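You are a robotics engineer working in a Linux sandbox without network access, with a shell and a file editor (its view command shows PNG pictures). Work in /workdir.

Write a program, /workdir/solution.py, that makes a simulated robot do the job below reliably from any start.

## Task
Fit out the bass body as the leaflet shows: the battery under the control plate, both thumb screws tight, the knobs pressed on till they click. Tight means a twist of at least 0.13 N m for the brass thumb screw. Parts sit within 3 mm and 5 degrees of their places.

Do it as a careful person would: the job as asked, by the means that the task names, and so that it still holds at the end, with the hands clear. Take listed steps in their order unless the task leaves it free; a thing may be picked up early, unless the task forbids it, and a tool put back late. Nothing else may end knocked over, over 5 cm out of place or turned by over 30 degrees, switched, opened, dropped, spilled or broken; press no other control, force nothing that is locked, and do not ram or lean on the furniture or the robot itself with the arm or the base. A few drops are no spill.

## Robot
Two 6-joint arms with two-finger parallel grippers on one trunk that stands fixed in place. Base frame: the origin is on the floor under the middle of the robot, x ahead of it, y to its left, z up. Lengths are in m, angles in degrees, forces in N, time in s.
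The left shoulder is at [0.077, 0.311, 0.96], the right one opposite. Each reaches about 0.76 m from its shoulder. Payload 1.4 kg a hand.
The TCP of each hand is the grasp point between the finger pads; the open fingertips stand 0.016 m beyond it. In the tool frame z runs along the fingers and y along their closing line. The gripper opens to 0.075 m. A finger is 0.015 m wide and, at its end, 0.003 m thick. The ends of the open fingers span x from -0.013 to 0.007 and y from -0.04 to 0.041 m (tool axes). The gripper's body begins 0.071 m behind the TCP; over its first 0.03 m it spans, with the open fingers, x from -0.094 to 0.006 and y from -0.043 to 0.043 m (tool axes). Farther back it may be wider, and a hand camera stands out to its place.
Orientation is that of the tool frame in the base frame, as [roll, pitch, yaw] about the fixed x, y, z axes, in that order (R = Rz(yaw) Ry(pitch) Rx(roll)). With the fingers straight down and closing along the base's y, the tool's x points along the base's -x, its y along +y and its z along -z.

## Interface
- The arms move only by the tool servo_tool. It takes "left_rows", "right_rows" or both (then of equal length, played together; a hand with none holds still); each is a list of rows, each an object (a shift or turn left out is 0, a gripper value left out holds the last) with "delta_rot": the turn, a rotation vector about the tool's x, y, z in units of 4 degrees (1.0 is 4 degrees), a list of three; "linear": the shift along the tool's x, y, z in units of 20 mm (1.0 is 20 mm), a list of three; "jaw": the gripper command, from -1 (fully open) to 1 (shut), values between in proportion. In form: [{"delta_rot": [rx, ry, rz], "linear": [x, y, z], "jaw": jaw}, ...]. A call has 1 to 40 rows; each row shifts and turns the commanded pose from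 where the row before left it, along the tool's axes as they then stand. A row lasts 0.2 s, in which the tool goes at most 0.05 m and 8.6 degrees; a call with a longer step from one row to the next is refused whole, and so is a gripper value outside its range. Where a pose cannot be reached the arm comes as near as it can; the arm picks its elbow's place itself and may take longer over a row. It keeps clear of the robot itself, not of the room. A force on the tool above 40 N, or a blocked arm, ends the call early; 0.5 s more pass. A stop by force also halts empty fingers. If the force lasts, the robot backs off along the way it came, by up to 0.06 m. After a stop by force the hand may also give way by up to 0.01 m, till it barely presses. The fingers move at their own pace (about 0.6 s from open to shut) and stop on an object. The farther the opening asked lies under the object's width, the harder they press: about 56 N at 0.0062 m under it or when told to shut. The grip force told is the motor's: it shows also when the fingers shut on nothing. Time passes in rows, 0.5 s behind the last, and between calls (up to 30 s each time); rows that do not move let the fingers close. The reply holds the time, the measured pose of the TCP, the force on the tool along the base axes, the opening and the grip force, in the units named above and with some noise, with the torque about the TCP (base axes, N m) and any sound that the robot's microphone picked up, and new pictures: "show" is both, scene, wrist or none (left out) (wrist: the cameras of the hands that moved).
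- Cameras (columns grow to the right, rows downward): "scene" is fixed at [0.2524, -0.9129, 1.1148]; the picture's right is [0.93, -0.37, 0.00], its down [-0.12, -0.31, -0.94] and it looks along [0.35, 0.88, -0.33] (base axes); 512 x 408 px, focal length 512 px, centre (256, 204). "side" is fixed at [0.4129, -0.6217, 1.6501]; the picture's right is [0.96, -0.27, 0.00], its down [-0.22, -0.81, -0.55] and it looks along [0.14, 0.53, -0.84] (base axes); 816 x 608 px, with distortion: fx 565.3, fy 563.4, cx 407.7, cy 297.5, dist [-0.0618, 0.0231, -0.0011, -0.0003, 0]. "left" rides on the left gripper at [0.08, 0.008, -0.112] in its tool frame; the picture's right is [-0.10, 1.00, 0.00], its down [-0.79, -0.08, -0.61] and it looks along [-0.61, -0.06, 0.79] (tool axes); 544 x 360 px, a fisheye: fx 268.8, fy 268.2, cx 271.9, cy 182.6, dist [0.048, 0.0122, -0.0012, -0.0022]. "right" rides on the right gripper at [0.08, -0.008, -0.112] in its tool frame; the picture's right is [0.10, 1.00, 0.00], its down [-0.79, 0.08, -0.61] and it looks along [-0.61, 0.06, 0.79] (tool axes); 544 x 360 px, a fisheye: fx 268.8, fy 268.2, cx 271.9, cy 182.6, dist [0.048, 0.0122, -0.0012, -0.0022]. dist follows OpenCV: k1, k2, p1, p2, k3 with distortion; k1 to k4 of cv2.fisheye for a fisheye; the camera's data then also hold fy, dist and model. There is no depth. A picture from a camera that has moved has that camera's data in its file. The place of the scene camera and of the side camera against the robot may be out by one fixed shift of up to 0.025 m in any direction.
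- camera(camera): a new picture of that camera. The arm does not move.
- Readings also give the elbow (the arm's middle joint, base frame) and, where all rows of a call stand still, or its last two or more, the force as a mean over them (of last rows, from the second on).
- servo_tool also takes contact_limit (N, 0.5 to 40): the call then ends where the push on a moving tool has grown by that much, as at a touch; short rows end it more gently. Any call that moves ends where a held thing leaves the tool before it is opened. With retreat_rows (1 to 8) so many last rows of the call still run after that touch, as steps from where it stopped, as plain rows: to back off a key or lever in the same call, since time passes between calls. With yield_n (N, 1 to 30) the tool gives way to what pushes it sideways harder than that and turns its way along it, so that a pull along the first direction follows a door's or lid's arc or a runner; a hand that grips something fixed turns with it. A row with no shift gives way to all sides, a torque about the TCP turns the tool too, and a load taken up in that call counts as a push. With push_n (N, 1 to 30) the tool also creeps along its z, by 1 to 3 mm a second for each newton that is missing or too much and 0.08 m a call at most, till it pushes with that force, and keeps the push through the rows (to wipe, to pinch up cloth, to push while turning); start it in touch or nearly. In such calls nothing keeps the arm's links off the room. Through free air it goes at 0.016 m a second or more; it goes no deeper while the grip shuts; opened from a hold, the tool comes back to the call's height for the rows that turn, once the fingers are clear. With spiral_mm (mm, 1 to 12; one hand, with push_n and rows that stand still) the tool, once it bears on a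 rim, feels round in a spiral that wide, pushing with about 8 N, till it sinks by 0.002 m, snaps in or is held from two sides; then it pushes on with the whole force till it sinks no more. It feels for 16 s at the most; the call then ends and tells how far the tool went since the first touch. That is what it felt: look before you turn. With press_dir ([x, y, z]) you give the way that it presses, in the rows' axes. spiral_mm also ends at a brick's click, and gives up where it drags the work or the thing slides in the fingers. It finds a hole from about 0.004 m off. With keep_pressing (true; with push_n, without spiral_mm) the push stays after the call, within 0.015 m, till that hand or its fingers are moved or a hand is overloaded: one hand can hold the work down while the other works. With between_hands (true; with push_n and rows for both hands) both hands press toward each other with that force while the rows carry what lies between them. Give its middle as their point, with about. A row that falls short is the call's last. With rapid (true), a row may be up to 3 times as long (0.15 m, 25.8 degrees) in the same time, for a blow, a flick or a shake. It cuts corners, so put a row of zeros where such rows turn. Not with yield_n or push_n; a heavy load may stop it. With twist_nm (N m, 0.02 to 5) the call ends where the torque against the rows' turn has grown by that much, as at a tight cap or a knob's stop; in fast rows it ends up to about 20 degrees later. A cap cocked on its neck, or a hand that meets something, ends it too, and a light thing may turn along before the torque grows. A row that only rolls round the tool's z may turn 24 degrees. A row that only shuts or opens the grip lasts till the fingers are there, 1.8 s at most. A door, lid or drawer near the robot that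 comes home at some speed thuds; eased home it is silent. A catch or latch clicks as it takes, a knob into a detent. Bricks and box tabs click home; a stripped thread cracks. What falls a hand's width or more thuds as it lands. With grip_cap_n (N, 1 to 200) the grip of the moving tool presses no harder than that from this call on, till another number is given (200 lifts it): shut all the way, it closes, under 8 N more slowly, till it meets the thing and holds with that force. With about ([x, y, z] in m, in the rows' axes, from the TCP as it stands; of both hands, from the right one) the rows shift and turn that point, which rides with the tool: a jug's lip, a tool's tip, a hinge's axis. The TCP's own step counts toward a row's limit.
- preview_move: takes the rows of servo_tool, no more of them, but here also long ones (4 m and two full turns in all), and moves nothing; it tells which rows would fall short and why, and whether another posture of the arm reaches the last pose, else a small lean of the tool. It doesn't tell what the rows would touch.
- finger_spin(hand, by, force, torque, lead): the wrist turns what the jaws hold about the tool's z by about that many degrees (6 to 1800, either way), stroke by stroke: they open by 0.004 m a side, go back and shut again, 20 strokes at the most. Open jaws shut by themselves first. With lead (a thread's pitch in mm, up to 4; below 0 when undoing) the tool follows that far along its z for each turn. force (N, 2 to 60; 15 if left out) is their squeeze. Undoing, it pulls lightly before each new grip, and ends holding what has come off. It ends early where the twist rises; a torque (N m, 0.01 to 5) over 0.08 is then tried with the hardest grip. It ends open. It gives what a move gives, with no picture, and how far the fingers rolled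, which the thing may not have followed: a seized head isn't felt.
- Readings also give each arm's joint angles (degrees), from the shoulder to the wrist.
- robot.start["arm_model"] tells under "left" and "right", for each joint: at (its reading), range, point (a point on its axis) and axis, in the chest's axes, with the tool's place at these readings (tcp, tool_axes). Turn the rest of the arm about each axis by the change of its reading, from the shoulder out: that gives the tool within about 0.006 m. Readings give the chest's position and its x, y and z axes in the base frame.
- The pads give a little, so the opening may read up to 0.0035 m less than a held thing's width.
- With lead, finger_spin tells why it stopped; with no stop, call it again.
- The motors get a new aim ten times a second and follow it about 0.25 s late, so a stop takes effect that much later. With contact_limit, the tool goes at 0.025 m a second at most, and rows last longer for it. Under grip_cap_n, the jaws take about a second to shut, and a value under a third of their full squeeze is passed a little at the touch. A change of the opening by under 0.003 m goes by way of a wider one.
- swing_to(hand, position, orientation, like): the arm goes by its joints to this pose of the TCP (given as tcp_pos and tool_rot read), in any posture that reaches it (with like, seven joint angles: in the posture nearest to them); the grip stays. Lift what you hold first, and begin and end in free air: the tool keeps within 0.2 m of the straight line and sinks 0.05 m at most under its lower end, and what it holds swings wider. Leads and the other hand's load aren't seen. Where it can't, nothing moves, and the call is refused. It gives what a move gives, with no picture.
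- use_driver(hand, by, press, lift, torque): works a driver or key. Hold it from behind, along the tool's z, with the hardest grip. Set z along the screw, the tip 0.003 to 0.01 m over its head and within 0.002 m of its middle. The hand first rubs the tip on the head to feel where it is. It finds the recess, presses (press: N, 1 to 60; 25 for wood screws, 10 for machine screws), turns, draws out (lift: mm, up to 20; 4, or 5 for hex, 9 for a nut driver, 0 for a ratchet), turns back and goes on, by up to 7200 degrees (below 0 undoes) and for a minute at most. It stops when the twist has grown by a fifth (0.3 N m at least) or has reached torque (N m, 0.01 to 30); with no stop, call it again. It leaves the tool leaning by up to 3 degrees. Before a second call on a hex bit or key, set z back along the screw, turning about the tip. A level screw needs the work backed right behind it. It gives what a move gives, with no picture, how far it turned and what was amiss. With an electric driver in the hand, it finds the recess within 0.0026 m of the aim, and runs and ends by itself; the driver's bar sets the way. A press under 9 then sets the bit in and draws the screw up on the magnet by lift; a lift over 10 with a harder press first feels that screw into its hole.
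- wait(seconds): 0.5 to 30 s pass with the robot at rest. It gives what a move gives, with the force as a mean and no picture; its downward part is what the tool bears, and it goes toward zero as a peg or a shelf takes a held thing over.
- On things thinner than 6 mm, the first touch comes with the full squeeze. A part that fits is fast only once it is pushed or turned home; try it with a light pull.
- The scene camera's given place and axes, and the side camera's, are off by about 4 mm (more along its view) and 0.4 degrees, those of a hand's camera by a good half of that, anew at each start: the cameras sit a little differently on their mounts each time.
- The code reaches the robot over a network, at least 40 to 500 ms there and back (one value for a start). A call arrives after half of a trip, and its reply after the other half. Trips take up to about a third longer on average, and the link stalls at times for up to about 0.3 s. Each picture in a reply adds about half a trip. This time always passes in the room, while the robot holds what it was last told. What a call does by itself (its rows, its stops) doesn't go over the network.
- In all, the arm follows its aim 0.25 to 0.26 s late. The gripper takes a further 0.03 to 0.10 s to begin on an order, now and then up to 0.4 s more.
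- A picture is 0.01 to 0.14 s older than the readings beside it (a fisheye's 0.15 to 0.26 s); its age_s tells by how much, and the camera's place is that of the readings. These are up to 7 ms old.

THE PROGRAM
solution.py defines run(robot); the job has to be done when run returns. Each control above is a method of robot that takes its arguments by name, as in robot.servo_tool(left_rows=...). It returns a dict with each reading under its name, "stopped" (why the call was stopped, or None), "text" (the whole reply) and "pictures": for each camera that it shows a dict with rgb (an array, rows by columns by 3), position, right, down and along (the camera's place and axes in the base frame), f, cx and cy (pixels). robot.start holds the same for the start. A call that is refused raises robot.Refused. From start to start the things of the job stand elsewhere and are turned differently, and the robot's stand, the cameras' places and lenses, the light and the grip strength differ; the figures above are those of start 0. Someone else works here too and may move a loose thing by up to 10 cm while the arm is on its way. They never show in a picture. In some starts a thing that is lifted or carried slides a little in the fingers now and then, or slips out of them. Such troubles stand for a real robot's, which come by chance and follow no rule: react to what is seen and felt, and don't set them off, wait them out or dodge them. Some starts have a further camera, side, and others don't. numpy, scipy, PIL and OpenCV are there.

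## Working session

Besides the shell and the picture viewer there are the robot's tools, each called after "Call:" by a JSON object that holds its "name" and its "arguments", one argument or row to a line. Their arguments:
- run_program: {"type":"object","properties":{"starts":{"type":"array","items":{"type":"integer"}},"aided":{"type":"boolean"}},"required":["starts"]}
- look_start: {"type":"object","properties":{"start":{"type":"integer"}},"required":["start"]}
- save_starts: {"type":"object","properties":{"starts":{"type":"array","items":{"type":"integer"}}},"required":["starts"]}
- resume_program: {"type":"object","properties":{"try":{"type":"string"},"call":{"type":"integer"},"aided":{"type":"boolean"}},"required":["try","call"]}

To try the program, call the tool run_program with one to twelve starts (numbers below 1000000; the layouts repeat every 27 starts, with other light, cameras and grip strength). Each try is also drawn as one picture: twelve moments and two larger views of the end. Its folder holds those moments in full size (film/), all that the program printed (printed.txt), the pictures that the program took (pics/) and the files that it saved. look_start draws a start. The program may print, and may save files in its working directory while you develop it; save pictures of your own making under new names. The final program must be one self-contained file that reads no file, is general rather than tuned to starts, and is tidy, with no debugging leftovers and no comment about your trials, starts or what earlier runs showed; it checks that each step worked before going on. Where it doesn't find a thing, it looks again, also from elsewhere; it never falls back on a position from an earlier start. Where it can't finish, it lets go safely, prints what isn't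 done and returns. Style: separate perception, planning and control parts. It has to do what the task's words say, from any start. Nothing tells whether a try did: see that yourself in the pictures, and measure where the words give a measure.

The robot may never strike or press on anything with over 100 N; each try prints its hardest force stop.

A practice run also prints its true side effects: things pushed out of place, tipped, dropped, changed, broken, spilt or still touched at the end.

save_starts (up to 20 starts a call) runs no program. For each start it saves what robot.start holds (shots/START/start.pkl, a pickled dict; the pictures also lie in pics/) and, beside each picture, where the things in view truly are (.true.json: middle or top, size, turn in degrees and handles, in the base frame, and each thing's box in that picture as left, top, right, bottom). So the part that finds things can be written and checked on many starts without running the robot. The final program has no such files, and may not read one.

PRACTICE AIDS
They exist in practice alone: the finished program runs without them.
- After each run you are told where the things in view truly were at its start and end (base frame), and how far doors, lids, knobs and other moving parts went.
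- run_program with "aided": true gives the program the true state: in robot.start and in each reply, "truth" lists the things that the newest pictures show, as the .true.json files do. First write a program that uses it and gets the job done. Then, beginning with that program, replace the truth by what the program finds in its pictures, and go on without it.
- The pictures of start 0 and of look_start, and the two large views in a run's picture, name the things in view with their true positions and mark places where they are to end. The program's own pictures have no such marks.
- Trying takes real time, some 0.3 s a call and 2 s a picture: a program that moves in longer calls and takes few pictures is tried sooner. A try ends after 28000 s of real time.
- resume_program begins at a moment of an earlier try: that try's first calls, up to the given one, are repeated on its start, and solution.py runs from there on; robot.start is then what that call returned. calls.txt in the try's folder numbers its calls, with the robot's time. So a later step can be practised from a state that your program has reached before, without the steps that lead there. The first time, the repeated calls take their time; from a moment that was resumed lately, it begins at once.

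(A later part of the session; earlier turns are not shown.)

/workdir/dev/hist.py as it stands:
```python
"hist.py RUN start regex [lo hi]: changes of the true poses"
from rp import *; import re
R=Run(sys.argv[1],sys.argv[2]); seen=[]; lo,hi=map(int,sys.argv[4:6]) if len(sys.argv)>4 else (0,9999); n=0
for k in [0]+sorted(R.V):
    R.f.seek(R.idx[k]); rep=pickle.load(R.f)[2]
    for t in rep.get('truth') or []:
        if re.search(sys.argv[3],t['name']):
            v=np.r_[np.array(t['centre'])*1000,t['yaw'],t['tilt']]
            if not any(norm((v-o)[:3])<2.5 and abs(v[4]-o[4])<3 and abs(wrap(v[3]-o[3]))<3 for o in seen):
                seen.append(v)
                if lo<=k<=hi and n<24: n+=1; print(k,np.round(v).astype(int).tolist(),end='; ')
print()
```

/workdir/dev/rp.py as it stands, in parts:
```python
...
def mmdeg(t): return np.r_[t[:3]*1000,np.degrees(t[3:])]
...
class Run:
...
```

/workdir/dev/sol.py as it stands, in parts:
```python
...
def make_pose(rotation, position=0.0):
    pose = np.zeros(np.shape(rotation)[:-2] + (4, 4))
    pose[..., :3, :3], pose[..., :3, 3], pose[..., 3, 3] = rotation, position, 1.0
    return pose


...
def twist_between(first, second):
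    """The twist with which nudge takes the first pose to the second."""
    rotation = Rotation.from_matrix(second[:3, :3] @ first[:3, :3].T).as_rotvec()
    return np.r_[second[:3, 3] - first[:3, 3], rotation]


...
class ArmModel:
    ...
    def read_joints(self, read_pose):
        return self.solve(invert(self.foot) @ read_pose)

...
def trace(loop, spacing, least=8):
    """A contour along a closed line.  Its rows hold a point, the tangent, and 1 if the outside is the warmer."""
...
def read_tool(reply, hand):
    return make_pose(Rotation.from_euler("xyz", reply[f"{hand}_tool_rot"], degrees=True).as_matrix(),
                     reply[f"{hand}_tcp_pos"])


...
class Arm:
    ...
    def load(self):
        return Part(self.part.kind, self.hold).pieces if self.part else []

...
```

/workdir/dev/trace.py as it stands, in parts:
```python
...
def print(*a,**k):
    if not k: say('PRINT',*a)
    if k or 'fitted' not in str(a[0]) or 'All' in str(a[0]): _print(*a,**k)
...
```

Call:
{"name": "run_program", "arguments": {
  "starts": [4,31,16,8,0,3,35,15,24,2,18,7],
  "aided": true
}}

```text
start 4: the program ran to its end; ended at 628 s after 314 calls; force stops 0; side effects: none; picture: runs/020_start4/film.png
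truly, at the start (base frame, m): sunburst bass body middle [0.507, -0.057, 0.749], turned 177.0 degrees; long black pickup middle [0.553, 0.229, 0.737], turned 0.0 degrees; short cream pickup middle [0.242, 0.207, 0.732], turned 178.0 degrees; short cream pickup middle [0.264, 0.303, 0.732], turned -96.0 degrees; brass saddle middle [0.36, 0.161, 0.732], turned -76.0 degrees; brass saddle middle [0.338, 0.347, 0.727], turned 96.0 degrees; brass saddle middle [0.629, 0.253, 0.727], turned 68.0 degrees; brass saddle middle [0.435, 0.381, 0.727], turned 55.0 degrees; rosewood thumb rest middle [0.241, -0.361, 0.728], turned -78.0 degrees; blue block battery middle [0.37, -0.471, 0.728], turned 67.0 degrees; control plate middle [0.515, -0.399, 0.741], turned 22.0 degrees; brass thumb screw middle [0.479, -0.515, 0.73], turned -87.0 degrees; brass thumb screw middle [0.366, -0.382, 0.735], turned -54.0 degrees; black control knob middle [0.614, -0.311, 0.729], turned -145.0 degrees; black control knob middle [0.633, -0.263, 0.729], turned -96.0 degrees; black control knob middle [0.435, -0.281, 0.734], turned 127.0 degrees
truly, at the end (base frame, m): sunburst bass body middle [0.481, -0.028, 0.749], turned -180.0 degrees; long black pickup middle [0.553, 0.229, 0.737], turned 0.0 degrees; short cream pickup middle [0.242, 0.207, 0.732], turned 178.0 degrees; short cream pickup middle [0.264, 0.303, 0.732], turned -96.0 degrees; brass saddle middle [0.36, 0.161, 0.732], turned -76.0 degrees; brass saddle middle [0.338, 0.347, 0.727], turned 96.0 degrees; brass saddle middle [0.629, 0.253, 0.727], turned 68.0 degrees; brass saddle middle [0.435, 0.381, 0.727], turned 55.0 degrees; rosewood thumb rest middle [0.241, -0.361, 0.728], turned -78.0 degrees; blue block battery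 middle [0.37, -0.471, 0.728], turned 67.0 degrees; control plate middle [0.515, -0.399, 0.741], turned 22.0 degrees; brass thumb screw middle [0.479, -0.515, 0.73], turned -87.0 degrees; brass thumb screw middle [0.366, -0.382, 0.735], turned -54.0 degrees; black control knob middle [0.614, -0.311, 0.729], turned -145.0 degrees; black control knob middle [0.633, -0.263, 0.729], turned -96.0 degrees; black control knob middle [0.435, -0.281, 0.734], turned 127.0 degrees
NOT DONE: 4 x saddle, 2 x cream pickup, 1 x long pickup, 1 x thumb rest, 1 x battery, 1 x control plate, 2 x thumb screw, 3 x knob
314 calls, cpu 57 s, wall 1141 s

start 31: the program ran to its end; ended at 630 s after 316 calls; force stops 0; side effects: none; picture: runs/020_start31/film.png
truly, at the start (base frame, m): sunburst bass body middle [0.507, -0.057, 0.749], turned 177.0 degrees; long black pickup middle [0.553, 0.229, 0.737], turned 0.0 degrees; short cream pickup middle [0.242, 0.207, 0.732], turned 178.0 degrees; short cream pickup middle [0.264, 0.303, 0.732], turned -96.0 degrees; brass saddle middle [0.36, 0.161, 0.732], turned -76.0 degrees; brass saddle middle [0.338, 0.347, 0.727], turned 96.0 degrees; brass saddle middle [0.629, 0.253, 0.727], turned 68.0 degrees; brass saddle middle [0.435, 0.381, 0.727], turned 55.0 degrees; rosewood thumb rest middle [0.241, -0.361, 0.728], turned -78.0 degrees; blue block battery middle [0.37, -0.471, 0.728], turned 67.0 degrees; control plate middle [0.515, -0.399, 0.741], turned 22.0 degrees; brass thumb screw middle [0.479, -0.515, 0.73], turned -87.0 degrees; brass thumb screw middle [0.366, -0.382, 0.735], turned -54.0 degrees; black control knob middle [0.614, -0.311, 0.729], turned -145.0 degrees; black control knob middle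 [0.633, -0.263, 0.729], turned -96.0 degrees; black control knob middle [0.435, -0.281, 0.734], turned 127.0 degrees
truly, at the end (base frame, m): sunburst bass body middle [0.485, -0.037, 0.749], turned 177.0 degrees; long black pickup middle [0.553, 0.229, 0.737], turned 0.0 degrees; short cream pickup middle [0.242, 0.207, 0.732], turned 178.0 degrees; short cream pickup middle [0.264, 0.303, 0.732], turned -96.0 degrees; brass saddle middle [0.36, 0.161, 0.732], turned -76.0 degrees; brass saddle middle [0.338, 0.347, 0.727], turned 96.0 degrees; brass saddle middle [0.629, 0.253, 0.727], turned 68.0 degrees; brass saddle middle [0.435, 0.381, 0.727], turned 55.0 degrees; rosewood thumb rest middle [0.241, -0.361, 0.728], turned -78.0 degrees; blue block battery middle [0.37, -0.471, 0.728], turned 67.0 degrees; control plate middle [0.515, -0.399, 0.741], turned 22.0 degrees; brass thumb screw middle [0.479, -0.515, 0.73], turned -87.0 degrees; brass thumb screw middle [0.366, -0.382, 0.735], turned -54.0 degrees; black control knob middle [0.614, -0.311, 0.729], turned -145.0 degrees; black control knob middle [0.633, -0.263, 0.729], turned -96.0 degrees; black control knob middle [0.435, -0.281, 0.734], turned 127.0 degrees
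NOT DONE: 4 x saddle, 2 x cream pickup, 1 x long pickup, 1 x thumb rest, 1 x battery, 1 x control plate, 2 x thumb screw, 3 x knob
316 calls, cpu 58 s, wall 1151 s

start 16: the program ran to its end; ended at 673 s after 314 calls; force stops 0; side effects: saddle is still touched; picture: runs/020_start16/film.png
truly, at the start (base frame, m): sunburst bass body middle [0.513, 0.001, 0.749], turned 0.0 degrees; long black pickup middle [0.553, 0.279, 0.737], turned 0.0 degrees; short cream pickup middle [0.4, 0.317, 0.737], turned -115.0 degrees; short cream pickup middle [0.493, 0.319, 0.737], turned 62.0 degrees; brass saddle middle [0.647, 0.2, 0.727], turned -148.0 degrees; brass saddle middle [0.45, 0.442, 0.728], turned 166.0 degrees; brass saddle middle [0.344, 0.345, 0.732], turned 24.0 degrees; brass saddle middle [0.399, 0.427, 0.727], turned -109.0 degrees; rosewood thumb rest middle [0.37, -0.493, 0.728], turned -10.0 degrees; blue block battery middle [0.498, -0.44, 0.728], turned 5.0 degrees; control plate middle [0.568, -0.272, 0.742], turned -88.0 degrees; brass thumb screw middle [0.367, -0.168, 0.73], turned -169.0 degrees; brass thumb screw middle [0.237, -0.213, 0.73], turned -42.0 degrees; black control knob middle [0.504, -0.282, 0.734], turned -36.0 degrees; black control knob middle [0.441, -0.251, 0.734], turned 146.0 degrees; black control knob middle [0.326, -0.436, 0.729], turned 45.0 degrees
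truly, at the end (base frame, m): sunburst bass body middle [0.513, 0.001, 0.749], turned 0.0 degrees; long black pickup middle [0.553, 0.279, 0.737], turned 0.0 degrees; short cream pickup middle [0.4, 0.317, 0.737], turned -115.0 degrees; short cream pickup middle [0.493, 0.319, 0.737], turned 62.0 degrees; brass saddle middle [0.294, 0.497, 0.929], turned -50.0 degrees; brass saddle middle [0.45, 0.442, 0.728], turned 166.0 degrees; brass saddle middle [0.344, 0.345, 0.732], turned 24.0 degrees; brass saddle middle [0.399, 0.427, 0.727], turned -109.0 degrees; rosewood thumb rest middle [0.37, -0.493, 0.728], turned -10.0 degrees; blue block battery middle [0.498, -0.44, 0.728], turned 5.0 degrees; control plate middle [0.568, -0.272, 0.742], turned -88.0 degrees; brass thumb screw middle [0.367, -0.168, 0.73], turned -169.0 degrees; brass thumb screw middle [0.237, -0.213, 0.73], turned -42.0 degrees; black control knob middle [0.504, -0.282, 0.734], turned -36.0 degrees; black control knob middle [0.441, -0.251, 0.734], turned 146.0 degrees; black control knob middle [0.326, -0.436, 0.729], turned 45.0 degrees
NOT DONE: 4 x saddle, 2 x cream pickup, 1 x long pickup, 1 x thumb rest, 1 x battery, 1 x control plate, 2 x thumb screw, 3 x knob
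314 calls, cpu 18 s, wall 1362 s

start 8: the program ran to its end; ended at 670 s after 340 calls; force stops 0; side effects: saddle is still touched; picture: runs/020_start8/film.png
truly, at the start (base frame, m): sunburst bass body middle [0.603, -0.005, 0.749], turned 0.0 degrees; long black pickup middle [0.777, 0.228, 0.732], turned 175.0 degrees; short cream pickup middle [0.567, 0.274, 0.737], turned 147.0 degrees; short cream pickup middle [0.366, 0.2, 0.732], turned 89.0 degrees; brass saddle middle [0.496, 0.236, 0.732], turned 110.0 degrees; brass saddle middle [0.339, 0.312, 0.727], turned -166.0 degrees; brass saddle middle [0.37, 0.25, 0.727], turned -83.0 degrees; brass saddle middle [0.457, 0.277, 0.732], turned -84.0 degrees; rosewood thumb rest middle [0.338, -0.304, 0.728], turned 112.0 degrees; blue block battery middle [0.516, -0.451, 0.728], turned 24.0 degrees; control plate middle [0.648, -0.303, 0.742], turned -91.0 degrees; brass thumb screw middle [0.47, -0.189, 0.73], turned 0.0 degrees; brass thumb screw middle [0.447, -0.346, 0.735], turned -47.0 degrees; black control knob middle [0.397, -0.257, 0.734], turned -157.0 degrees; black control knob middle [0.529, -0.333, 0.734], turned 82.0 degrees; black control knob middle [0.736, -0.335, 0.729], turned 41.0 degrees
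truly, at the end (base frame, m): sunburst bass body middle [0.603, -0.005, 0.749], turned 0.0 degrees; long black pickup middle [0.777, 0.228, 0.732], turned 175.0 degrees; short cream pickup middle [0.567, 0.274, 0.737], turned 147.0 degrees; short cream pickup middle [0.366, 0.2, 0.732], turned 89.0 degrees; brass saddle middle [0.296, 0.497, 0.929], turned 129.0 degrees; brass saddle middle [0.339, 0.312, 0.727], turned -166.0 degrees; brass saddle middle [0.37, 0.25, 0.727], turned -83.0 degrees; brass saddle middle [0.457, 0.277, 0.732], turned -84.0 degrees; rosewood thumb rest middle [0.338, -0.304, 0.728], turned 112.0 degrees; blue block battery middle [0.516, -0.451, 0.728], turned 24.0 degrees; control plate middle [0.648, -0.303, 0.742], turned -91.0 degrees; brass thumb screw middle [0.47, -0.189, 0.73], turned 0.0 degrees; brass thumb screw middle [0.447, -0.346, 0.735], turned -47.0 degrees; black control knob middle [0.397, -0.257, 0.734], turned -157.0 degrees; black control knob middle [0.529, -0.333, 0.734], turned 82.0 degrees; black control knob middle [0.736, -0.335, 0.729], turned 41.0 degrees
NOT DONE: 4 x saddle, 2 x cream pickup, 1 x long pickup, 1 x thumb rest, 1 x battery, 1 x control plate, 2 x thumb screw, 3 x knob
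340 calls, cpu 19 s, wall 1374 s

start 0: the program ran to its end; ended at 669 s after 360 calls; force stops 0; side effects: saddle is still touched; picture: runs/020_start0/film.png
truly, at the start (base frame, m): sunburst bass body middle [0.603, 0.045, 0.749], turned 0.0 degrees; long black pickup middle [0.639, 0.312, 0.737], turned -1.0 degrees; short cream pickup middle [0.505, 0.364, 0.737], turned 141.0 degrees; short cream pickup middle [0.362, 0.333, 0.732], turned -152.0 degrees; brass saddle middle [0.369, 0.455, 0.727], turned 95.0 degrees; brass saddle middle [0.551, 0.486, 0.728], turned -134.0 degrees; brass saddle middle [0.482, 0.273, 0.732], turned 81.0 degrees; brass saddle middle [0.723, 0.317, 0.727], turned 153.0 degrees; rosewood thumb rest middle [0.403, -0.41, 0.728], turned 74.0 degrees; blue block battery middle [0.558, -0.255, 0.733], turned 96.0 degrees; control plate middle [0.663, -0.247, 0.742], turned -90.0 degrees; brass thumb screw middle [0.453, -0.137, 0.73], turned -180.0 degrees; brass thumb screw middle [0.762, -0.271, 0.73], turned -43.0 degrees; black control knob middle [0.34, -0.201, 0.729], turned 42.0 degrees; black control knob middle [0.603, -0.252, 0.734], turned -154.0 degrees; black control knob middle [0.454, -0.414, 0.729], turned -4.0 degrees
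truly, at the end (base frame, m): sunburst bass body middle [0.603, 0.045, 0.749], turned 0.0 degrees; long black pickup middle [0.639, 0.312, 0.737], turned -1.0 degrees; short cream pickup middle [0.505, 0.364, 0.737], turned 141.0 degrees; short cream pickup middle [0.362, 0.333, 0.732], turned -152.0 degrees; brass saddle middle [0.313, 0.495, 0.921], turned 129.0 degrees; brass saddle middle [0.551, 0.486, 0.728], turned -134.0 degrees; brass saddle middle [0.482, 0.273, 0.732], turned 81.0 degrees; brass saddle middle [0.723, 0.317, 0.727], turned 153.0 degrees; rosewood thumb rest middle [0.403, -0.41, 0.728], turned 74.0 degrees; blue block battery middle [0.558, -0.255, 0.733], turned 96.0 degrees; control plate middle [0.663, -0.247, 0.742], turned -90.0 degrees; brass thumb screw middle [0.453, -0.137, 0.73], turned -180.0 degrees; brass thumb screw middle [0.762, -0.271, 0.73], turned -43.0 degrees; black control knob middle [0.34, -0.201, 0.729], turned 42.0 degrees; black control knob middle [0.603, -0.252, 0.734], turned -154.0 degrees; black control knob middle [0.454, -0.414, 0.729], turned -4.0 degrees
NOT DONE: 4 x saddle, 2 x cream pickup, 1 x long pickup, 1 x thumb rest, 1 x battery, 1 x control plate, 2 x thumb screw, 3 x knob
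360 calls, cpu 20 s, wall 1373 s

start 3: the program ran to its end; ended at 662 s after 326 calls; force stops 0; side effects: none; picture: runs/020_start3/film.png
truly, at the start (base frame, m): sunburst bass body middle [0.456, 0.038, 0.749], turned -1.0 degrees; long black pickup middle [0.503, 0.329, 0.737], turned 0.0 degrees; short cream pickup middle [0.407, 0.47, 0.732], turned -11.0 degrees; short cream pickup middle [0.203, 0.278, 0.732], turned -149.0 degrees; brass saddle middle [0.213, 0.371, 0.727], turned 84.0 degrees; brass saddle middle [0.549, 0.343, 0.727], turned -168.0 degrees; brass saddle middle [0.588, 0.382, 0.727], turned -61.0 degrees; brass saddle middle [0.218, 0.428, 0.727], turned -19.0 degrees; rosewood thumb rest middle [0.252, -0.368, 0.728], turned 176.0 degrees; blue block battery middle [0.405, -0.224, 0.733], turned 140.0 degrees; control plate middle [0.513, -0.247, 0.742], turned -90.0 degrees; brass thumb screw middle [0.59, -0.277, 0.73], turned 87.0 degrees; brass thumb screw middle [0.564, -0.205, 0.73], turned -67.0 degrees; black control knob middle [0.206, -0.253, 0.729], turned -93.0 degrees; black control knob middle [0.371, -0.166, 0.734], turned -163.0 degrees; black control knob middle [0.326, -0.216, 0.734], turned 28.0 degrees
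truly, at the end (base frame, m): sunburst bass body middle [0.456, 0.038, 0.749], turned -1.0 degrees; long black pickup middle [0.503, 0.329, 0.737], turned 0.0 degrees; short cream pickup middle [0.407, 0.47, 0.732], turned -11.0 degrees; short cream pickup middle [0.203, 0.278, 0.732], turned -149.0 degrees; brass saddle middle [0.213, 0.371, 0.727], turned 84.0 degrees; brass saddle middle [0.549, 0.343, 0.727], turned -168.0 degrees; brass saddle middle [0.303, 0.041, 0.769], turned 179.0 degrees; brass saddle middle [0.218, 0.428, 0.727], turned -19.0 degrees; rosewood thumb rest middle [0.252, -0.368, 0.728], turned 176.0 degrees; blue block battery middle [0.405, -0.224, 0.733], turned 140.0 degrees; control plate middle [0.513, -0.247, 0.742], turned -90.0 degrees; brass thumb screw middle [0.59, -0.277, 0.73], turned 87.0 degrees; brass thumb screw middle [0.564, -0.205, 0.73], turned -67.0 degrees; black control knob middle [0.206, -0.253, 0.729], turned -93.0 degrees; black control knob middle [0.371, -0.166, 0.734], turned -163.0 degrees; black control knob middle [0.326, -0.216, 0.734], turned 28.0 degrees
NOT DONE: 4 x saddle, 2 x cream pickup, 1 x long pickup, 1 x thumb rest, 1 x battery, 1 x control plate, 2 x thumb screw, 3 x knob
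326 calls, cpu 18 s, wall 1361 s

start 35: the program ran to its end; ended at 648 s after 355 calls; force stops 0; side effects: thumb rest is still touched; picture: runs/020_start35/film.png
truly, at the start (base frame, m): sunburst bass body middle [0.603, -0.005, 0.749], turned 0.0 degrees; long black pickup middle [0.777, 0.228, 0.732], turned 175.0 degrees; short cream pickup middle [0.567, 0.274, 0.737], turned 147.0 degrees; short cream pickup middle [0.366, 0.2, 0.732], turned 89.0 degrees; brass saddle middle [0.496, 0.236, 0.732], turned 110.0 degrees; brass saddle middle [0.339, 0.312, 0.727], turned -166.0 degrees; brass saddle middle [0.37, 0.25, 0.727], turned -83.0 degrees; brass saddle middle [0.457, 0.277, 0.732], turned -84.0 degrees; rosewood thumb rest middle [0.338, -0.304, 0.728], turned 112.0 degrees; blue block battery middle [0.516, -0.451, 0.728], turned 24.0 degrees; control plate middle [0.648, -0.303, 0.742], turned -91.0 degrees; brass thumb screw middle [0.47, -0.189, 0.73], turned 0.0 degrees; brass thumb screw middle [0.447, -0.346, 0.735], turned -47.0 degrees; black control knob middle [0.397, -0.257, 0.734], turned -157.0 degrees; black control knob middle [0.529, -0.333, 0.734], turned 82.0 degrees; black control knob middle [0.736, -0.335, 0.729], turned 41.0 degrees
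truly, at the end (base frame, m): sunburst bass body middle [0.603, -0.005, 0.749], turned 0.0 degrees; long black pickup middle [0.777, 0.228, 0.732], turned 175.0 degrees; short cream pickup middle [0.567, 0.274, 0.737], turned 147.0 degrees; short cream pickup middle [0.366, 0.2, 0.732], turned 89.0 degrees; brass saddle middle [0.496, 0.236, 0.732], turned 110.0 degrees; brass saddle middle [0.339, 0.312, 0.727], turned -166.0 degrees; brass saddle middle [0.37, 0.25, 0.727], turned -83.0 degrees; brass saddle middle [0.457, 0.277, 0.732], turned -84.0 degrees; rosewood thumb rest middle [0.294, -0.497, 0.925], turned 140.0 degrees; blue block battery middle [0.516, -0.451, 0.728], turned 24.0 degrees; control plate middle [0.648, -0.303, 0.742], turned -91.0 degrees; brass thumb screw middle [0.47, -0.189, 0.73], turned 0.0 degrees; brass thumb screw middle [0.447, -0.346, 0.735], turned -47.0 degrees; black control knob middle [0.397, -0.257, 0.734], turned -157.0 degrees; black control knob middle [0.529, -0.333, 0.734], turned 82.0 degrees; black control knob middle [0.736, -0.335, 0.729], turned 41.0 degrees
NOT DONE: 4 x saddle, 2 x cream pickup, 1 x long pickup, 1 x thumb rest, 1 x battery, 1 x control plate, 2 x thumb screw, 3 x knob
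355 calls, cpu 21 s, wall 1353 s

start 15: the program ran to its end; ended at 676 s after 322 calls; force stops 0; side effects: thumb rest is still touched; picture: runs/020_start15/film.png
truly, at the start (base frame, m): sunburst bass body middle [0.553, -0.064, 0.749], turned 0.0 degrees; long black pickup middle [0.737, 0.171, 0.732], turned -56.0 degrees; short cream pickup middle [0.301, 0.21, 0.732], turned -98.0 degrees; short cream pickup middle [0.554, 0.186, 0.737], turned 149.0 degrees; brass saddle middle [0.67, 0.272, 0.727], turned 110.0 degrees; brass saddle middle [0.495, 0.383, 0.727], turned -15.0 degrees; brass saddle middle [0.453, 0.359, 0.727], turned 92.0 degrees; brass saddle middle [0.499, 0.188, 0.732], turned 42.0 degrees; rosewood thumb rest middle [0.497, -0.396, 0.733], turned 98.0 degrees; blue block battery middle [0.548, -0.408, 0.733], turned 103.0 degrees; control plate middle [0.613, -0.347, 0.742], turned -90.0 degrees; brass thumb screw middle [0.687, -0.365, 0.73], turned -137.0 degrees; brass thumb screw middle [0.328, -0.28, 0.73], turned 89.0 degrees; black control knob middle [0.719, -0.268, 0.729], turned 4.0 degrees; black control knob middle [0.675, -0.48, 0.729], turned 4.0 degrees; black control knob middle [0.553, -0.278, 0.734], turned 68.0 degrees
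truly, at the end (base frame, m): sunburst bass body middle [0.553, -0.064, 0.749], turned 0.0 degrees; long black pickup middle [0.737, 0.171, 0.732], turned -56.0 degrees; short cream pickup middle [0.301, 0.21, 0.732], turned -98.0 degrees; short cream pickup middle [0.554, 0.186, 0.737], turned 149.0 degrees; brass saddle middle [0.67, 0.272, 0.727], turned 110.0 degrees; brass saddle middle [0.495, 0.383, 0.727], turned -15.0 degrees; brass saddle middle [0.453, 0.359, 0.727], turned 92.0 degrees; brass saddle middle [0.499, 0.188, 0.732], turned 42.0 degrees; rosewood thumb rest middle [0.293, -0.499, 0.927], turned -40.0 degrees; blue block battery middle [0.548, -0.408, 0.733], turned 104.0 degrees; control plate middle [0.613, -0.347, 0.742], turned -90.0 degrees; brass thumb screw middle [0.687, -0.365, 0.73], turned -137.0 degrees; brass thumb screw middle [0.328, -0.28, 0.73], turned 89.0 degrees; black control knob middle [0.719, -0.268, 0.729], turned 4.0 degrees; black control knob middle [0.675, -0.48, 0.729], turned 4.0 degrees; black control knob middle [0.553, -0.278, 0.734], turned 68.0 degrees
thumb rest: it is no longer where it was
thumb rest: it isn't where it was seen
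NOT DONE: 4 x saddle, 2 x cream pickup, 1 x long pickup, 1 x thumb rest, 1 x battery, 1 x control plate, 2 x thumb screw, 3 x knob
322 calls, cpu 30 s, wall 1378 s

start 24: the program ran to its end; ended at 653 s after 324 calls; force stops 0; side effects: plate screw is still touched; picture: runs/020_start24/film.png
truly, at the start (base frame, m): sunburst bass body middle [0.517, 0.049, 0.749], turned 0.0 degrees; long black pickup middle [0.446, 0.351, 0.737], turned 100.0 degrees; short cream pickup middle [0.339, 0.463, 0.732], turned -111.0 degrees; short cream pickup middle [0.272, 0.353, 0.732], turned 148.0 degrees; brass saddle middle [0.279, 0.271, 0.727], turned -108.0 degrees; brass saddle middle [0.342, 0.352, 0.732], turned 134.0 degrees; brass saddle middle [0.649, 0.34, 0.727], turned -70.0 degrees; brass saddle middle [0.611, 0.261, 0.727], turned -40.0 degrees; rosewood thumb rest middle [0.628, -0.174, 0.728], turned -102.0 degrees; blue block battery middle [0.244, -0.309, 0.728], turned -48.0 degrees; control plate middle [0.557, -0.245, 0.742], turned -90.0 degrees; brass thumb screw middle [0.244, -0.227, 0.73], turned -71.0 degrees; brass thumb screw middle [0.536, -0.401, 0.73], turned -1.0 degrees; black control knob middle [0.638, -0.278, 0.729], turned 176.0 degrees; black control knob middle [0.39, -0.193, 0.734], turned -134.0 degrees; black control knob middle [0.46, -0.208, 0.734], turned 136.0 degrees
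truly, at the end (base frame, m): sunburst bass body middle [0.517, 0.049, 0.749], turned 0.0 degrees; long black pickup middle [0.446, 0.351, 0.737], turned 100.0 degrees; short cream pickup middle [0.339, 0.463, 0.732], turned -111.0 degrees; short cream pickup middle [0.272, 0.353, 0.732], turned 148.0 degrees; brass saddle middle [0.279, 0.271, 0.727], turned -108.0 degrees; brass saddle middle [0.342, 0.352, 0.732], turned 134.0 degrees; brass saddle middle [0.649, 0.34, 0.727], turned -70.0 degrees; brass saddle middle [0.611, 0.261, 0.727], turned -40.0 degrees; rosewood thumb rest middle [0.628, -0.174, 0.728], turned -102.0 degrees; blue block battery middle [0.376, -0.032, 0.736], turned 0.0 degrees; control plate middle [0.377, -0.031, 0.765], turned 0.0 degrees; brass thumb screw middle [0.244, -0.227, 0.73], turned -71.0 degrees; brass thumb screw middle [0.301, -0.495, 0.926], turned -96.0 degrees; black control knob middle [0.638, -0.278, 0.729], turned 176.0 degrees; black control knob middle [0.39, -0.193, 0.734], turned -134.0 degrees; black control knob middle [0.46, -0.208, 0.734], turned 136.0 degrees
NOT DONE: 4 x saddle, 2 x cream pickup, 1 x long pickup, 1 x thumb rest, 2 x thumb screw, 3 x knob
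324 calls, cpu 28 s, wall 1376 s

start 2: the program ran to its end; ended at 637 s after 267 calls; force stops 0; side effects: plate screw is still touched; picture: runs/020_start2/film.png
truly, at the start (base frame, m): sunburst bass body middle [0.453, -0.004, 0.749], turned 0.0 degrees; long black pickup middle [0.258, 0.401, 0.732], turned 51.0 degrees; short cream pickup middle [0.206, 0.283, 0.732], turned -155.0 degrees; short cream pickup middle [0.401, 0.383, 0.732], turned 73.0 degrees; brass saddle middle [0.465, 0.453, 0.728], turned -74.0 degrees; brass saddle middle [0.358, 0.304, 0.732], turned 120.0 degrees; brass saddle middle [0.664, 0.298, 0.727], turned -68.0 degrees; brass saddle middle [0.3, 0.268, 0.732], turned -94.0 degrees; rosewood thumb rest middle [0.459, -0.454, 0.728], turned -127.0 degrees; blue block battery middle [0.399, -0.276, 0.733], turned -170.0 degrees; control plate middle [0.502, -0.299, 0.742], turned 83.0 degrees; brass thumb screw middle [0.302, -0.474, 0.73], turned 120.0 degrees; brass thumb screw middle [0.615, -0.219, 0.73], turned -132.0 degrees; black control knob middle [0.341, -0.216, 0.734], turned 78.0 degrees; black control knob middle [0.233, -0.443, 0.729], turned 65.0 degrees; black control knob middle [0.394, -0.363, 0.734], turned 79.0 degrees
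truly, at the end (base frame, m): sunburst bass body middle [0.452, -0.006, 0.749], turned 0.0 degrees; long black pickup middle [0.258, 0.401, 0.732], turned 51.0 degrees; short cream pickup middle [0.206, 0.283, 0.732], turned -155.0 degrees; short cream pickup middle [0.401, 0.383, 0.732], turned 73.0 degrees; brass saddle middle [0.465, 0.453, 0.728], turned -74.0 degrees; brass saddle middle [0.358, 0.304, 0.732], turned 120.0 degrees; brass saddle middle [0.664, 0.298, 0.727], turned -68.0 degrees; brass saddle middle [0.3, 0.268, 0.732], turned -94.0 degrees; rosewood thumb rest middle [0.459, -0.454, 0.728], turned -127.0 degrees; blue block battery middle [0.311, -0.086, 0.736], turned -1.0 degrees; control plate middle [0.312, -0.086, 0.765], turned 1.0 degrees; brass thumb screw middle [0.315, -0.503, 0.921], turned 80.0 degrees; brass thumb screw middle [0.615, -0.219, 0.73], turned -132.0 degrees; black control knob middle [0.341, -0.216, 0.734], turned 78.0 degrees; black control knob middle [0.233, -0.443, 0.729], turned 65.0 degrees; black control knob middle [0.394, -0.363, 0.734], turned 79.0 degrees
NOT DONE: 4 x saddle, 2 x cream pickup, 1 x long pickup, 1 x thumb rest, 2 x thumb screw, 3 x knob
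267 calls, cpu 27 s, wall 1359 s

start 18: the program ran to its end; ended at 657 s after 304 calls; force stops 0; side effects: plate screw is still touched; picture: runs/020_start18/film.png
truly, at the start (base frame, m): sunburst bass body middle [0.605, -0.048, 0.749], turned -2.0 degrees; long black pickup middle [0.653, 0.229, 0.737], turned 0.0 degrees; short cream pickup middle [0.566, 0.241, 0.737], turned 167.0 degrees; short cream pickup middle [0.508, 0.253, 0.737], turned -7.0 degrees; brass saddle middle [0.732, 0.287, 0.727], turned -71.0 degrees; brass saddle middle [0.361, 0.36, 0.727], turned 141.0 degrees; brass saddle middle [0.376, 0.192, 0.727], turned -24.0 degrees; brass saddle middle [0.778, 0.153, 0.727], turned -177.0 degrees; rosewood thumb rest middle [0.35, -0.339, 0.728], turned -137.0 degrees; blue block battery middle [0.565, -0.382, 0.733], turned 180.0 degrees; control plate middle [0.656, -0.376, 0.742], turned 101.0 degrees; brass thumb screw middle [0.477, -0.472, 0.73], turned -125.0 degrees; brass thumb screw middle [0.783, -0.262, 0.73], turned 116.0 degrees; black control knob middle [0.411, -0.478, 0.729], turned -111.0 degrees; black control knob middle [0.557, -0.296, 0.734], turned 141.0 degrees; black control knob middle [0.493, -0.428, 0.734], turned 156.0 degrees
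truly, at the end (base frame, m): sunburst bass body middle [0.603, -0.048, 0.749], turned -2.0 degrees; long black pickup middle [0.653, 0.229, 0.737], turned 0.0 degrees; short cream pickup middle [0.566, 0.241, 0.737], turned 167.0 degrees; short cream pickup middle [0.508, 0.253, 0.737], turned -7.0 degrees; brass saddle middle [0.732, 0.287, 0.727], turned -71.0 degrees; brass saddle middle [0.361, 0.36, 0.727], turned 141.0 degrees; brass saddle middle [0.376, 0.192, 0.727], turned -24.0 degrees; brass saddle middle [0.778, 0.153, 0.727], turned -177.0 degrees; rosewood thumb rest middle [0.35, -0.339, 0.728], turned -137.0 degrees; blue block battery middle [0.459, -0.122, 0.736], turned -2.0 degrees; control plate middle [0.459, -0.123, 0.766], turned 177.0 degrees; brass thumb screw middle [0.477, -0.472, 0.73], turned -125.0 degrees; brass thumb screw middle [0.308, -0.501, 0.924], turned 105.0 degrees; black control knob middle [0.411, -0.478, 0.729], turned -111.0 degrees; black control knob middle [0.557, -0.296, 0.734], turned 141.0 degrees; black control knob middle [0.493, -0.428, 0.734], turned 156.0 degrees
NOT DONE: 4 x saddle, 2 x cream pickup, 1 x long pickup, 1 x thumb rest, 2 x thumb screw, 3 x knob
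304 calls, cpu 60 s, wall 1362 s

start 7: the program ran to its end; ended at 634 s after 293 calls; force stops 0; side effects: plate screw is still touched; picture: runs/020_start7/film.png
truly, at the start (base frame, m): sunburst bass body middle [0.603, -0.055, 0.749], turned 0.0 degrees; long black pickup middle [0.745, 0.182, 0.732], turned -173.0 degrees; short cream pickup middle [0.525, 0.226, 0.737], turned -78.0 degrees; short cream pickup middle [0.475, 0.286, 0.737], turned -112.0 degrees; brass saddle middle [0.37, 0.167, 0.727], turned -62.0 degrees; brass saddle middle [0.501, 0.395, 0.728], turned -49.0 degrees; brass saddle middle [0.362, 0.24, 0.727], turned -120.0 degrees; brass saddle middle [0.403, 0.347, 0.727], turned 160.0 degrees; rosewood thumb rest middle [0.538, -0.503, 0.728], turned -18.0 degrees; blue block battery middle [0.519, -0.294, 0.733], turned 160.0 degrees; control plate middle [0.663, -0.347, 0.742], turned -90.0 degrees; brass thumb screw middle [0.345, -0.313, 0.73], turned 49.0 degrees; brass thumb screw middle [0.398, -0.421, 0.735], turned 97.0 degrees; black control knob middle [0.742, -0.335, 0.729], turned 102.0 degrees; black control knob middle [0.591, -0.366, 0.734], turned 155.0 degrees; black control knob middle [0.448, -0.299, 0.734], turned 116.0 degrees
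truly, at the end (base frame, m): sunburst bass body middle [0.603, -0.055, 0.749], turned 0.0 degrees; long black pickup middle [0.745, 0.182, 0.732], turned -173.0 degrees; short cream pickup middle [0.525, 0.226, 0.737], turned -78.0 degrees; short cream pickup middle [0.475, 0.286, 0.737], turned -112.0 degrees; brass saddle middle [0.37, 0.167, 0.727], turned -62.0 degrees; brass saddle middle [0.501, 0.395, 0.728], turned -49.0 degrees; brass saddle middle [0.362, 0.24, 0.727], turned -120.0 degrees; brass saddle middle [0.403, 0.347, 0.727], turned 160.0 degrees; rosewood thumb rest middle [0.538, -0.503, 0.728], turned -18.0 degrees; blue block battery middle [0.461, -0.135, 0.736], turned 0.0 degrees; control plate middle [0.463, -0.134, 0.765], turned 0.0 degrees; brass thumb screw middle [0.345, -0.313, 0.73], turned 49.0 degrees; brass thumb screw middle [0.306, -0.506, 0.92], turned 59.0 degrees; black control knob middle [0.742, -0.335, 0.729], turned 102.0 degrees; black control knob middle [0.591, -0.366, 0.734], turned 155.0 degrees; black control knob middle [0.448, -0.299, 0.734], turned 116.0 degrees
NOT DONE: 4 x saddle, 2 x cream pickup, 1 x long pickup, 1 x thumb rest, 2 x thumb screw, 3 x knob
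293 calls, cpu 26 s, wall 1371 s
```

```bash
cd /workdir && for s in 4 31; do grep -E 'PUSH|gone|SLID|!|PRINT' runs/020_start$s/trace.txt | cut -c1-90 | tr -s ' ' | tr '\n' ';' | cut -c1-1100; echo; (cd dev; python hist.py 020 $s body); done; cd dev; cat > n.py <<'E'
import json,re,numpy as np,collections
np.set_printoptions(suppress=True,precision=1)
for s in (16,8,0,3,35,15,24,2,18,7):
    T=open(f'/workdir/runs/020_start{s}/trace.txt').read(); D=collections.defaultdict(list); E=collections.defaultdict(list)
    print(s,re.findall(r'PICK (\w+).*> (r\S+ t\S+)',T)[-1])
    for l in re.findall('RUB (.*)',T):
        var,n,b,L=json.loads(l); L=np.array(L); c,sn=np.cos(np.radians(b)),np.sin(np.radians(b)); L[:,:2]=L[:,:2]@np.array([[c,-sn],[sn,c]])
        low=L[-1,2]<L[1,2]-3 or L[-1,2]<1.2; far=np.hypot(*L[-1,:2])>5
        D[var].append('X' if far and low else '>' if far else str(len(L)-2) if low else '-')
        if len(L)>2: E[var].append(np.r_[(L[1]-L[0])[:2],(L[2]-L[0])[:2]])
    print('   ',*[f'{v}: {"".join(D[v])} {np.mean(E[v],0) if E[v] else ""}' for v in sorted(D)])
E
python n.py
```

```text
43 PUSH r r0.50 t0 j6:75 m21 [-158.8 8.9 0. ];69 ! servo_tool {'stopped': 'stopped in row 2 (right hand): the arm was blocked (hand o;71 gone [-124.8 19.3 -0. ];78 PUSH l r0.46 t0 j6:29 m21 [-28.8 -0.9 0. ];100 gone [-23.1 -4.7 -0. ];106 SLID True [483.2 -45.6 182.9];107 PUSH r r0.34 t0 j6:93 m24 [139.9 7. -0. ];121 ! servo_tool {'stopped': 'stopped in row 4 (right hand): the arm was blocked (hand ;123 gone [ 2.4 -3.4 -0. ];129 PUSH r r0.36 t0 j6:-39 m51 [122.5 4.7 -0. ];152 gone [118.4 3.6 -0. ];158 SLID True [606.8 -50.5 177.8];158 PUSH r r0.49 t5 j6:-54 m26 [-137.2 5.2 0. ];176 ! servo_tool {'stopped': 'stopped in row 4 (right hand): the arm was blocked (hand ;178 gone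 [-35.2 14.2 0. ];184 PUSH r r0.47 t0 j6:-50 m27 [-101.4 0.4 0. ];200 gone [-95.8 8.5 -0. ];206 SLID True [486.8 -36.1 182.6];206 PUSH r r0.35 t0 j6:-43 m52 [135.9 6.2 -0. ];232 gone [91.9 4.8 -0. ];238 PUSH r r0.42 t5 j6:-36 m48 [54.2 1.4 -0. ];258 gone [30. -0.1 -0. ];264 PUSH r r0.43 t0 j6:-49 m40 [35.3 0.1 -0. ];283 gone [21.6 -2.5 -0. ];289 PUSH r r0.44 t0 j6:-49 m39 [25.5 0.1 -0. ];307 gone [13.1 -2.2 -0. ];313

0 [507, -57, 749, 177, 0]; 73 [382, -44, 749, -178, 0]; 102 [371, -45, 749, -177, 0]; 125 [388, -42, 749, -177, 0]; 154 [495, -40, 749, 178, 0]; 180 [460, -37, 749, 180, 0]; 202 [374, -35, 749, -177, 0]; 234 [453, -29, 749, -178, 0]; 260 [472, -28, 749, -180, 0]; 285 [481, -28, 749, -180, 0]; 
43 PUSH r r0.49 t5 j6:-49 m22 [-158.4 8.8 0. ];68 ! servo_tool {'stopped': 'stopped in row 1 (right hand): the arm was blocked (hand o;70 gone [-137.7 14.7 0. ];76 SLID True [485.7 -55.1 181.2];76 PUSH r r0.34 t0 j6:-39 m54 [138.2 2.8 -0. ];102 gone [113.1 1.2 -0. ];108 PUSH r r0.42 t0 j6:-49 m42 [34.2 -1.4 -0. ];127 gone [19.4 -3.6 -0. ];133 PUSH r r0.43 t0 j6:-49 m41 [27.6 -1.2 -0. ];151 gone [13.6 -2.9 -0. ];157 PUSH r r0.43 t0 j6:-40 m40 [27.3 -1.2 -0. ];175 gone [12. -3.7 -0. ];181 SLID True [592.4 -61.8 177.4];181 PUSH r r0.48 t0 j6:-54 m23 [-128.8 5.8 0. ];204 gone [-128.3 11.7 0. ];210 SLID True [480.9 -44.8 183.6];210 PUSH r r0.34 t0 j6:-39 m54 [141.5 8.8 -0. ];236 gone [119.6 9.9 -0. ];242 PUSH r r0.43 t0 j6:-21 m38 [32.8 -1. -0. ];261 gone [16. -2.3 -0. ];267 PUSH r r0.44 t0 j6:-40 m38 [23.2 -1. -0. ];285 gone [11.6 -2.4 -0. ];291 PUSH r r0.44 t-5 j6:-38 m33 [23. -1. -0.];309 gone [12.1 -2.3 -0. ];315 SLID True [597. -47.1 177.5];315 PRINT NOT DONE: 4 x saddle, 2 x cream pickup, 1 x long pickup, 1 x thumb rest, 1 x bat;

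0 [507, -57, 749, 177, 0]; 72 [374, -50, 749, -178, 0]; 104 [474, -49, 749, 178, 0]; 129 [481, -49, 749, 178, 0]; 206 [369, -46, 749, -176, 0]; 238 [476, -38, 749, 178, 0]; 263 [485, -37, 749, 177, 0]; 
16 ('saddle', 'r0.42 t42')
    0: -X>-X- [ 3.9 -0.5  7.  -0.9] 1.5: --->>> [ 1.6 -0.3  1.6  0.4] 2.5: >----- [2.5 0.6 2.4 1.4] 4: ------ [1.2 0.2 1.2 1.1]
8 ('saddle', 'r0.49 t6')
    0: 00>>0>30> [0.6 0.  1.8 0.8] 1.5: 300204-> [0.9 0.1 1.5 0.8] 2.5: 40200440 [ 0.7 -0.2  1.   0.1] 4: -0000--0 [0.5 0.5 1.1 0.8]
0 ('saddle', 'r0.41 t0')
    0: >00-01>-1 [ 0.3 -0.   0.4  1.2] 1.5: 113101110 [-0.2 -0.2 -0.2 -0.2] 2.5: 3-0000030 [ 0.4 -1.   0.9 -0.7] 4: ---020-03 [ 0.  -0.6  0.5  0.5]
3 ('saddle', 'r0.35 t-6')
    0: 00-3--- [ 0.4 -0.5  0.9 -0. ] 1.5: 324-312 [0.2 0.2 0.8 0.6] 2.5: 023-333 [0.2 0.4 0.7 1.2] 4: 03--434 [-0.4  0.1  0.1  1. ]
35 ('rest', 'r0.62 t48')
    0: 000X00X0> [ 4.3  0.   9.7 -1.9] 1.5: 300203212 [ 1.9  0.3  0.5 -1.5] 2.5: >00040402 [ 2.4  0.1  1.5 -1.1] 4: 300301302 [ 0.8  0.6  0.5 -0.8]
15 ('rest', 'r0.55 t24')
    0: >10>00> [ 0.9 -0.2  3.2 -2.5] 1.5: 0402203 [-0.   0.3 -0.6 -2.1] 2.5: 1-03304 [-0.2  0.1 -0.5 -1.4] 4: 4-4-041 [ 0.3  0.3  0.2 -1.8]
24 ('screw', 'r0.47 t0')
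    0: -003X [ 1.3  0.4  1.6 -1.7] 1.5: 4043 [ 0.5  0.4 -0.5 -1.4] 2.5: 4>3-0 [ 0.3  0.2  0.2 -1.3] 4: -0-- [ 0.9  0.7  0.5 -0.9]
2 ('screw', 'r0.27 t-6')
    0: ---32 [ 1.1  0.2  0.8 -1.3] 1.5: 2030 [ 1.1  0.  -1.3 -2.1] 2.5: 0432 [ 0.3 -0.6 -0.9 -2.2] 4: 30-0 [ 0.4  0.2 -0.3 -1.2]
18 ('screw', 'r0.50 t24')
    0: ->>> [ 2.   0.2  5.3 -1.4] 1.5: 0-3 [ 0.1  0.5  0.6 -1. ] 2.5: 0--0 [ 1.2 -0.   1.  -1.2] 4: 0-- [ 1.4 -0.   1.5 -1.7]
7 ('screw', 'r0.50 t0')
    0: >>-> [ 1.  -0.1  2.  -1.6] 1.5: XXX> [ 0.9  0.2  0.2 -1.7] 2.5: >->- [ 0.1  0.1  0.4 -1.1] 4: --- [-0.2  0.3  0.1 -1. ]
```

```bash
cd /workdir/dev && cat > blk.py <<'E'
from rp import *
def cmd(R,ks,h):
    W=R.W; m=W.models[h]; C=None
    for k in range(0,max(ks)+1):
        R.f.seek(R.idx[k]); name,kw,rep=pickle.load(R.f)
        T=read_tool(rep,h)
        if C is None or (name=='swing_to' and kw['hand']==h): C=T
        for r in kw.get(h+'_rows',[]):
            C=C@make_pose(Rotation.from_rotvec(np.array(r['delta_rot'])*4,degrees=True).as_matrix(),np.array(r['linear'])*.02)
        if k in ks: print(k,'B'*bool(rep['stopped']),*[np.round(x).astype(int).tolist() for x in (T[:3,3]*1000,mmdeg(twist_between(T,C)),m.read_joints(C)-m.read_joints(T),rep[h+'_wrist_force'])])
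        if 'now the measured' in rep['text']: C=T
for a in sys.argv[2:]:
    s,ks=a.split(':'); cmd(Run(sys.argv[1],s),eval('['+ks+']'),'right')
E
python blk.py 020 4:66,67,68,69,118,119,120,121,145,149,150,173,174,175,176,196,198,226,230,256 31:66,67,68,96,100,200,202 | tr -d ','
```

```text
66  [355 -23 768] [-103 -40 -22 -10 21 5] [3 4 4 14 -5 -2] [16 1 10]
67  [352 -23 768] [-100 -43 -22 -10 21 5] [2 4 4 15 -4 -3] [12 1 10]
68  [352 -24 768] [-100 -47 -22 -11 21 5] [2 4 4 15 -4 -3] [13 2 10]
69 B [368 -19 772] [-115 -55 -27 -12 24 6] [2 5 5 17 -4 -4] [1 0 0]
118  [304 -42 763] [114 19 -9 4 -24 -6] [-3 2 -2 -22 11 3] [-11 3 15]
119  [306 -43 762] [144 23 -6 5 -31 -8] [-3 3 -3 -29 14 3] [-19 -2 23]
120  [315 -41 762] [150 26 -6 6 -32 -9] [-3 3 -3 -30 13 4] [-19 -4 23]
121 B [303 -43 769] [175 32 -13 7 -38 -9] [-3 4 -4 -36 15 5] [2 2 0]
145  [337 -39 762] [52 5 -4 3 -10 -1] [-3 1 -1 -8 5 -2] [-12 -1 8]
149  [419 -34 762] [55 9 -3 4 -10 0] [-2 2 -2 -10 3 -3] [-18 -6 7]
150  [435 -33 763] [56 9 -3 4 -10 0] [-2 2 -2 -10 3 -3] [-14 -3 7]
173  [468 -18 768] [-71 -11 -27 -3 15 1] [2 2 2 10 -7 2] [6 -2 4]
174  [460 -16 769] [-95 -15 -28 -5 20 2] [3 2 3 14 -10 2] [11 -1 4]
175  [438 -12 770] [-109 -22 -29 -6 23 2] [3 2 3 15 -11 2] [16 1 5]
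176 B [443 -10 774] [-129 -30 -34 -7 28 1] [4 3 4 19 -14 3] [1 -1 -1]
196  [390 -11 771] [-57 -18 -17 -5 12 -1] [2 2 2 8 -5 3] [10 2 1]
198  [348 -10 772] [-63 -27 -18 -7 13 -2] [2 2 3 8 -6 3] [11 0 2]
226  [393 -26 759] [126 38 -7 11 -27 2] [-3 4 -1 -30 8 -7] [-18 -3 23]
230  [395 -25 759] [125 41 -7 12 -27 2] [-3 4 -1 -31 7 -7] [-16 -1 23]
256  [411 -21 762] [105 15 -6 5 -23 -2] [-3 3 -1 -24 10 -3] [-8 3 18]
66  [339 -27 770] [-89 -46 -23 -9 20 -3] [1 4 4 12 -10 4] [10 3 8]
67  [339 -27 770] [-89 -47 -23 -9 20 -3] [1 4 4 12 -10 4] [10 2 9]
68 B [352 -24 775] [-102 -52 -28 -10 23 -3] [2 4 4 14 -11 4] [1 0 1]
96  [416 -41 760] [106 25 -3 8 -22 2] [-3 3 -2 -24 6 -6] [-15 0 21]
100  [416 -41 760] [106 29 -3 9 -22 2] [-3 3 -2 -24 6 -6] [-16 -1 20]
200  [370 -19 772] [-62 -21 -13 -6 13 -1] [2 1 2 9 -6 2] [11 1 4]
202  [336 -19 773] [-62 -29 -14 -7 14 -1] [2 2 2 9 -6 3] [11 3 6]
```

```bash
cd /workdir && for s in 16 7; do tac runs/020_start$s/trace.txt | sed '/PICK/q' | tac | grep -E 'PICK|hold|gripped| plate|confirm' | cut -c1-170 | head -8; grep RUB runs/020_start$s/trace.txt | python -c "
import sys,json
print([json.loads(l.split('RUB ')[1])[3][-1] for l in sys.stdin][:14])" | tr -d ','; done
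```

```text
47 PICK saddle l seat 0  w22 r0.59 t42 j6:46 m14 > r0.42 t42 j6:40 m54 [0.  0.  9.4] [331.1 -24.9 772.2]
49 confirm True [1.0, 1.14] [ 1.2  2.6 -0.  -0.1  0.  -0.4] TRUE [-1.4 -3.  -1.8] yaw+0 tilt0 z0.727
56 gripped 21.0 55.6
58  hold [-0.  -0.4  0.3  0.1  0.  -0.1] TRUE [ 0.9 -0.7  0.4] yaw+0 tilt1 z0.798
68  hold [-0.  -0.5  0.3  0.2  0.  -0.1] TRUE [ 0.7 -0.6 -0. ] yaw+0 tilt0 z0.795
144  hold [ 0.  -0.2  0.4 -0.1 -0.  -0.1] TRUE [ 0.1 -0.7 -0.3] yaw+0 tilt0 z0.795
229  hold [ 0.  -0.4  0.3  0.2  0.  -0. ] TRUE [ 0.9 -0.8  0.7] yaw+0 tilt1 z0.796
313 PRINT NOT DONE: 4 x saddle, 2 x cream pickup, 1 x long pickup, 1 x thumb rest, 1 x battery, 1 x control plate, 2 x thumb screw, 3 x knob
[[1.5 -0.8 3.9] [3.0 -6.2 4.1] [1.5 -0.1 3.9] [2.3 0.1 3.3] [4.8 -16.6 0.0] [0.4 -0.4 3.8] [0.1 -1.1 3.7] [0.2 -0.4 3.3] [10.1 -13.7 4.4] [1.5 -0.1 3.8] [1.0 -0.3 4.3] [1.9 -0.2 3.5] [0.6 -2.0 3.6] [0.7 -0.1 3.6]]
122 PICK screw r seat 0  w20 r0.35 t0 j6:-16 m50 > r0.50 t0 j6:-94 m21 [0.  0.  7.9] [ 532.4 -129.5  769.1]
124 confirm True [1.0, 0.86] [ 0.   0.1 -0.1  0.  -0.  -0.1] TRUE [ 0.4 -0.5 -1.4] yaw+97 tilt21 z0.735
131 gripped 19.7 54.0
133  plate [-0.4  0.5 -0.1] [0.78, 0.85]
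133  hold [-0.5  0.6  0.1 -0.  -0.   0. ] TRUE [ 0.5  2.6 -1.5] yaw+97 tilt22 z0.794
143  plate [-0.6  0.7 -0.1] [0.75, 0.83]
143  hold [-0.4  0.7  0.2 -0.  -0.   0. ] TRUE [ 0.5  2.6 -1.4] yaw+97 tilt21 z0.786
219  plate [ 0.1  0.1 -0.2] [0.79, 0.84]
[[5.5 -1.3 5.4] [4.9 -2.3 5.4] [3.0 -7.5 1.4] [3.7 -1.5 4.9] [8.1 -0.2 5.4] [-0.1 -1.5 5.6] [4.0 -6.6 0.9] [0.6 0.6 4.9] [4.1 -2.7 5.4] [1.5 -6.6 5.6] [4.4 -7.7 2.4] [1.9 -3.4 4.9] [5.9 -0.0 5.5] [3.4 -3.3 5.6]]
```

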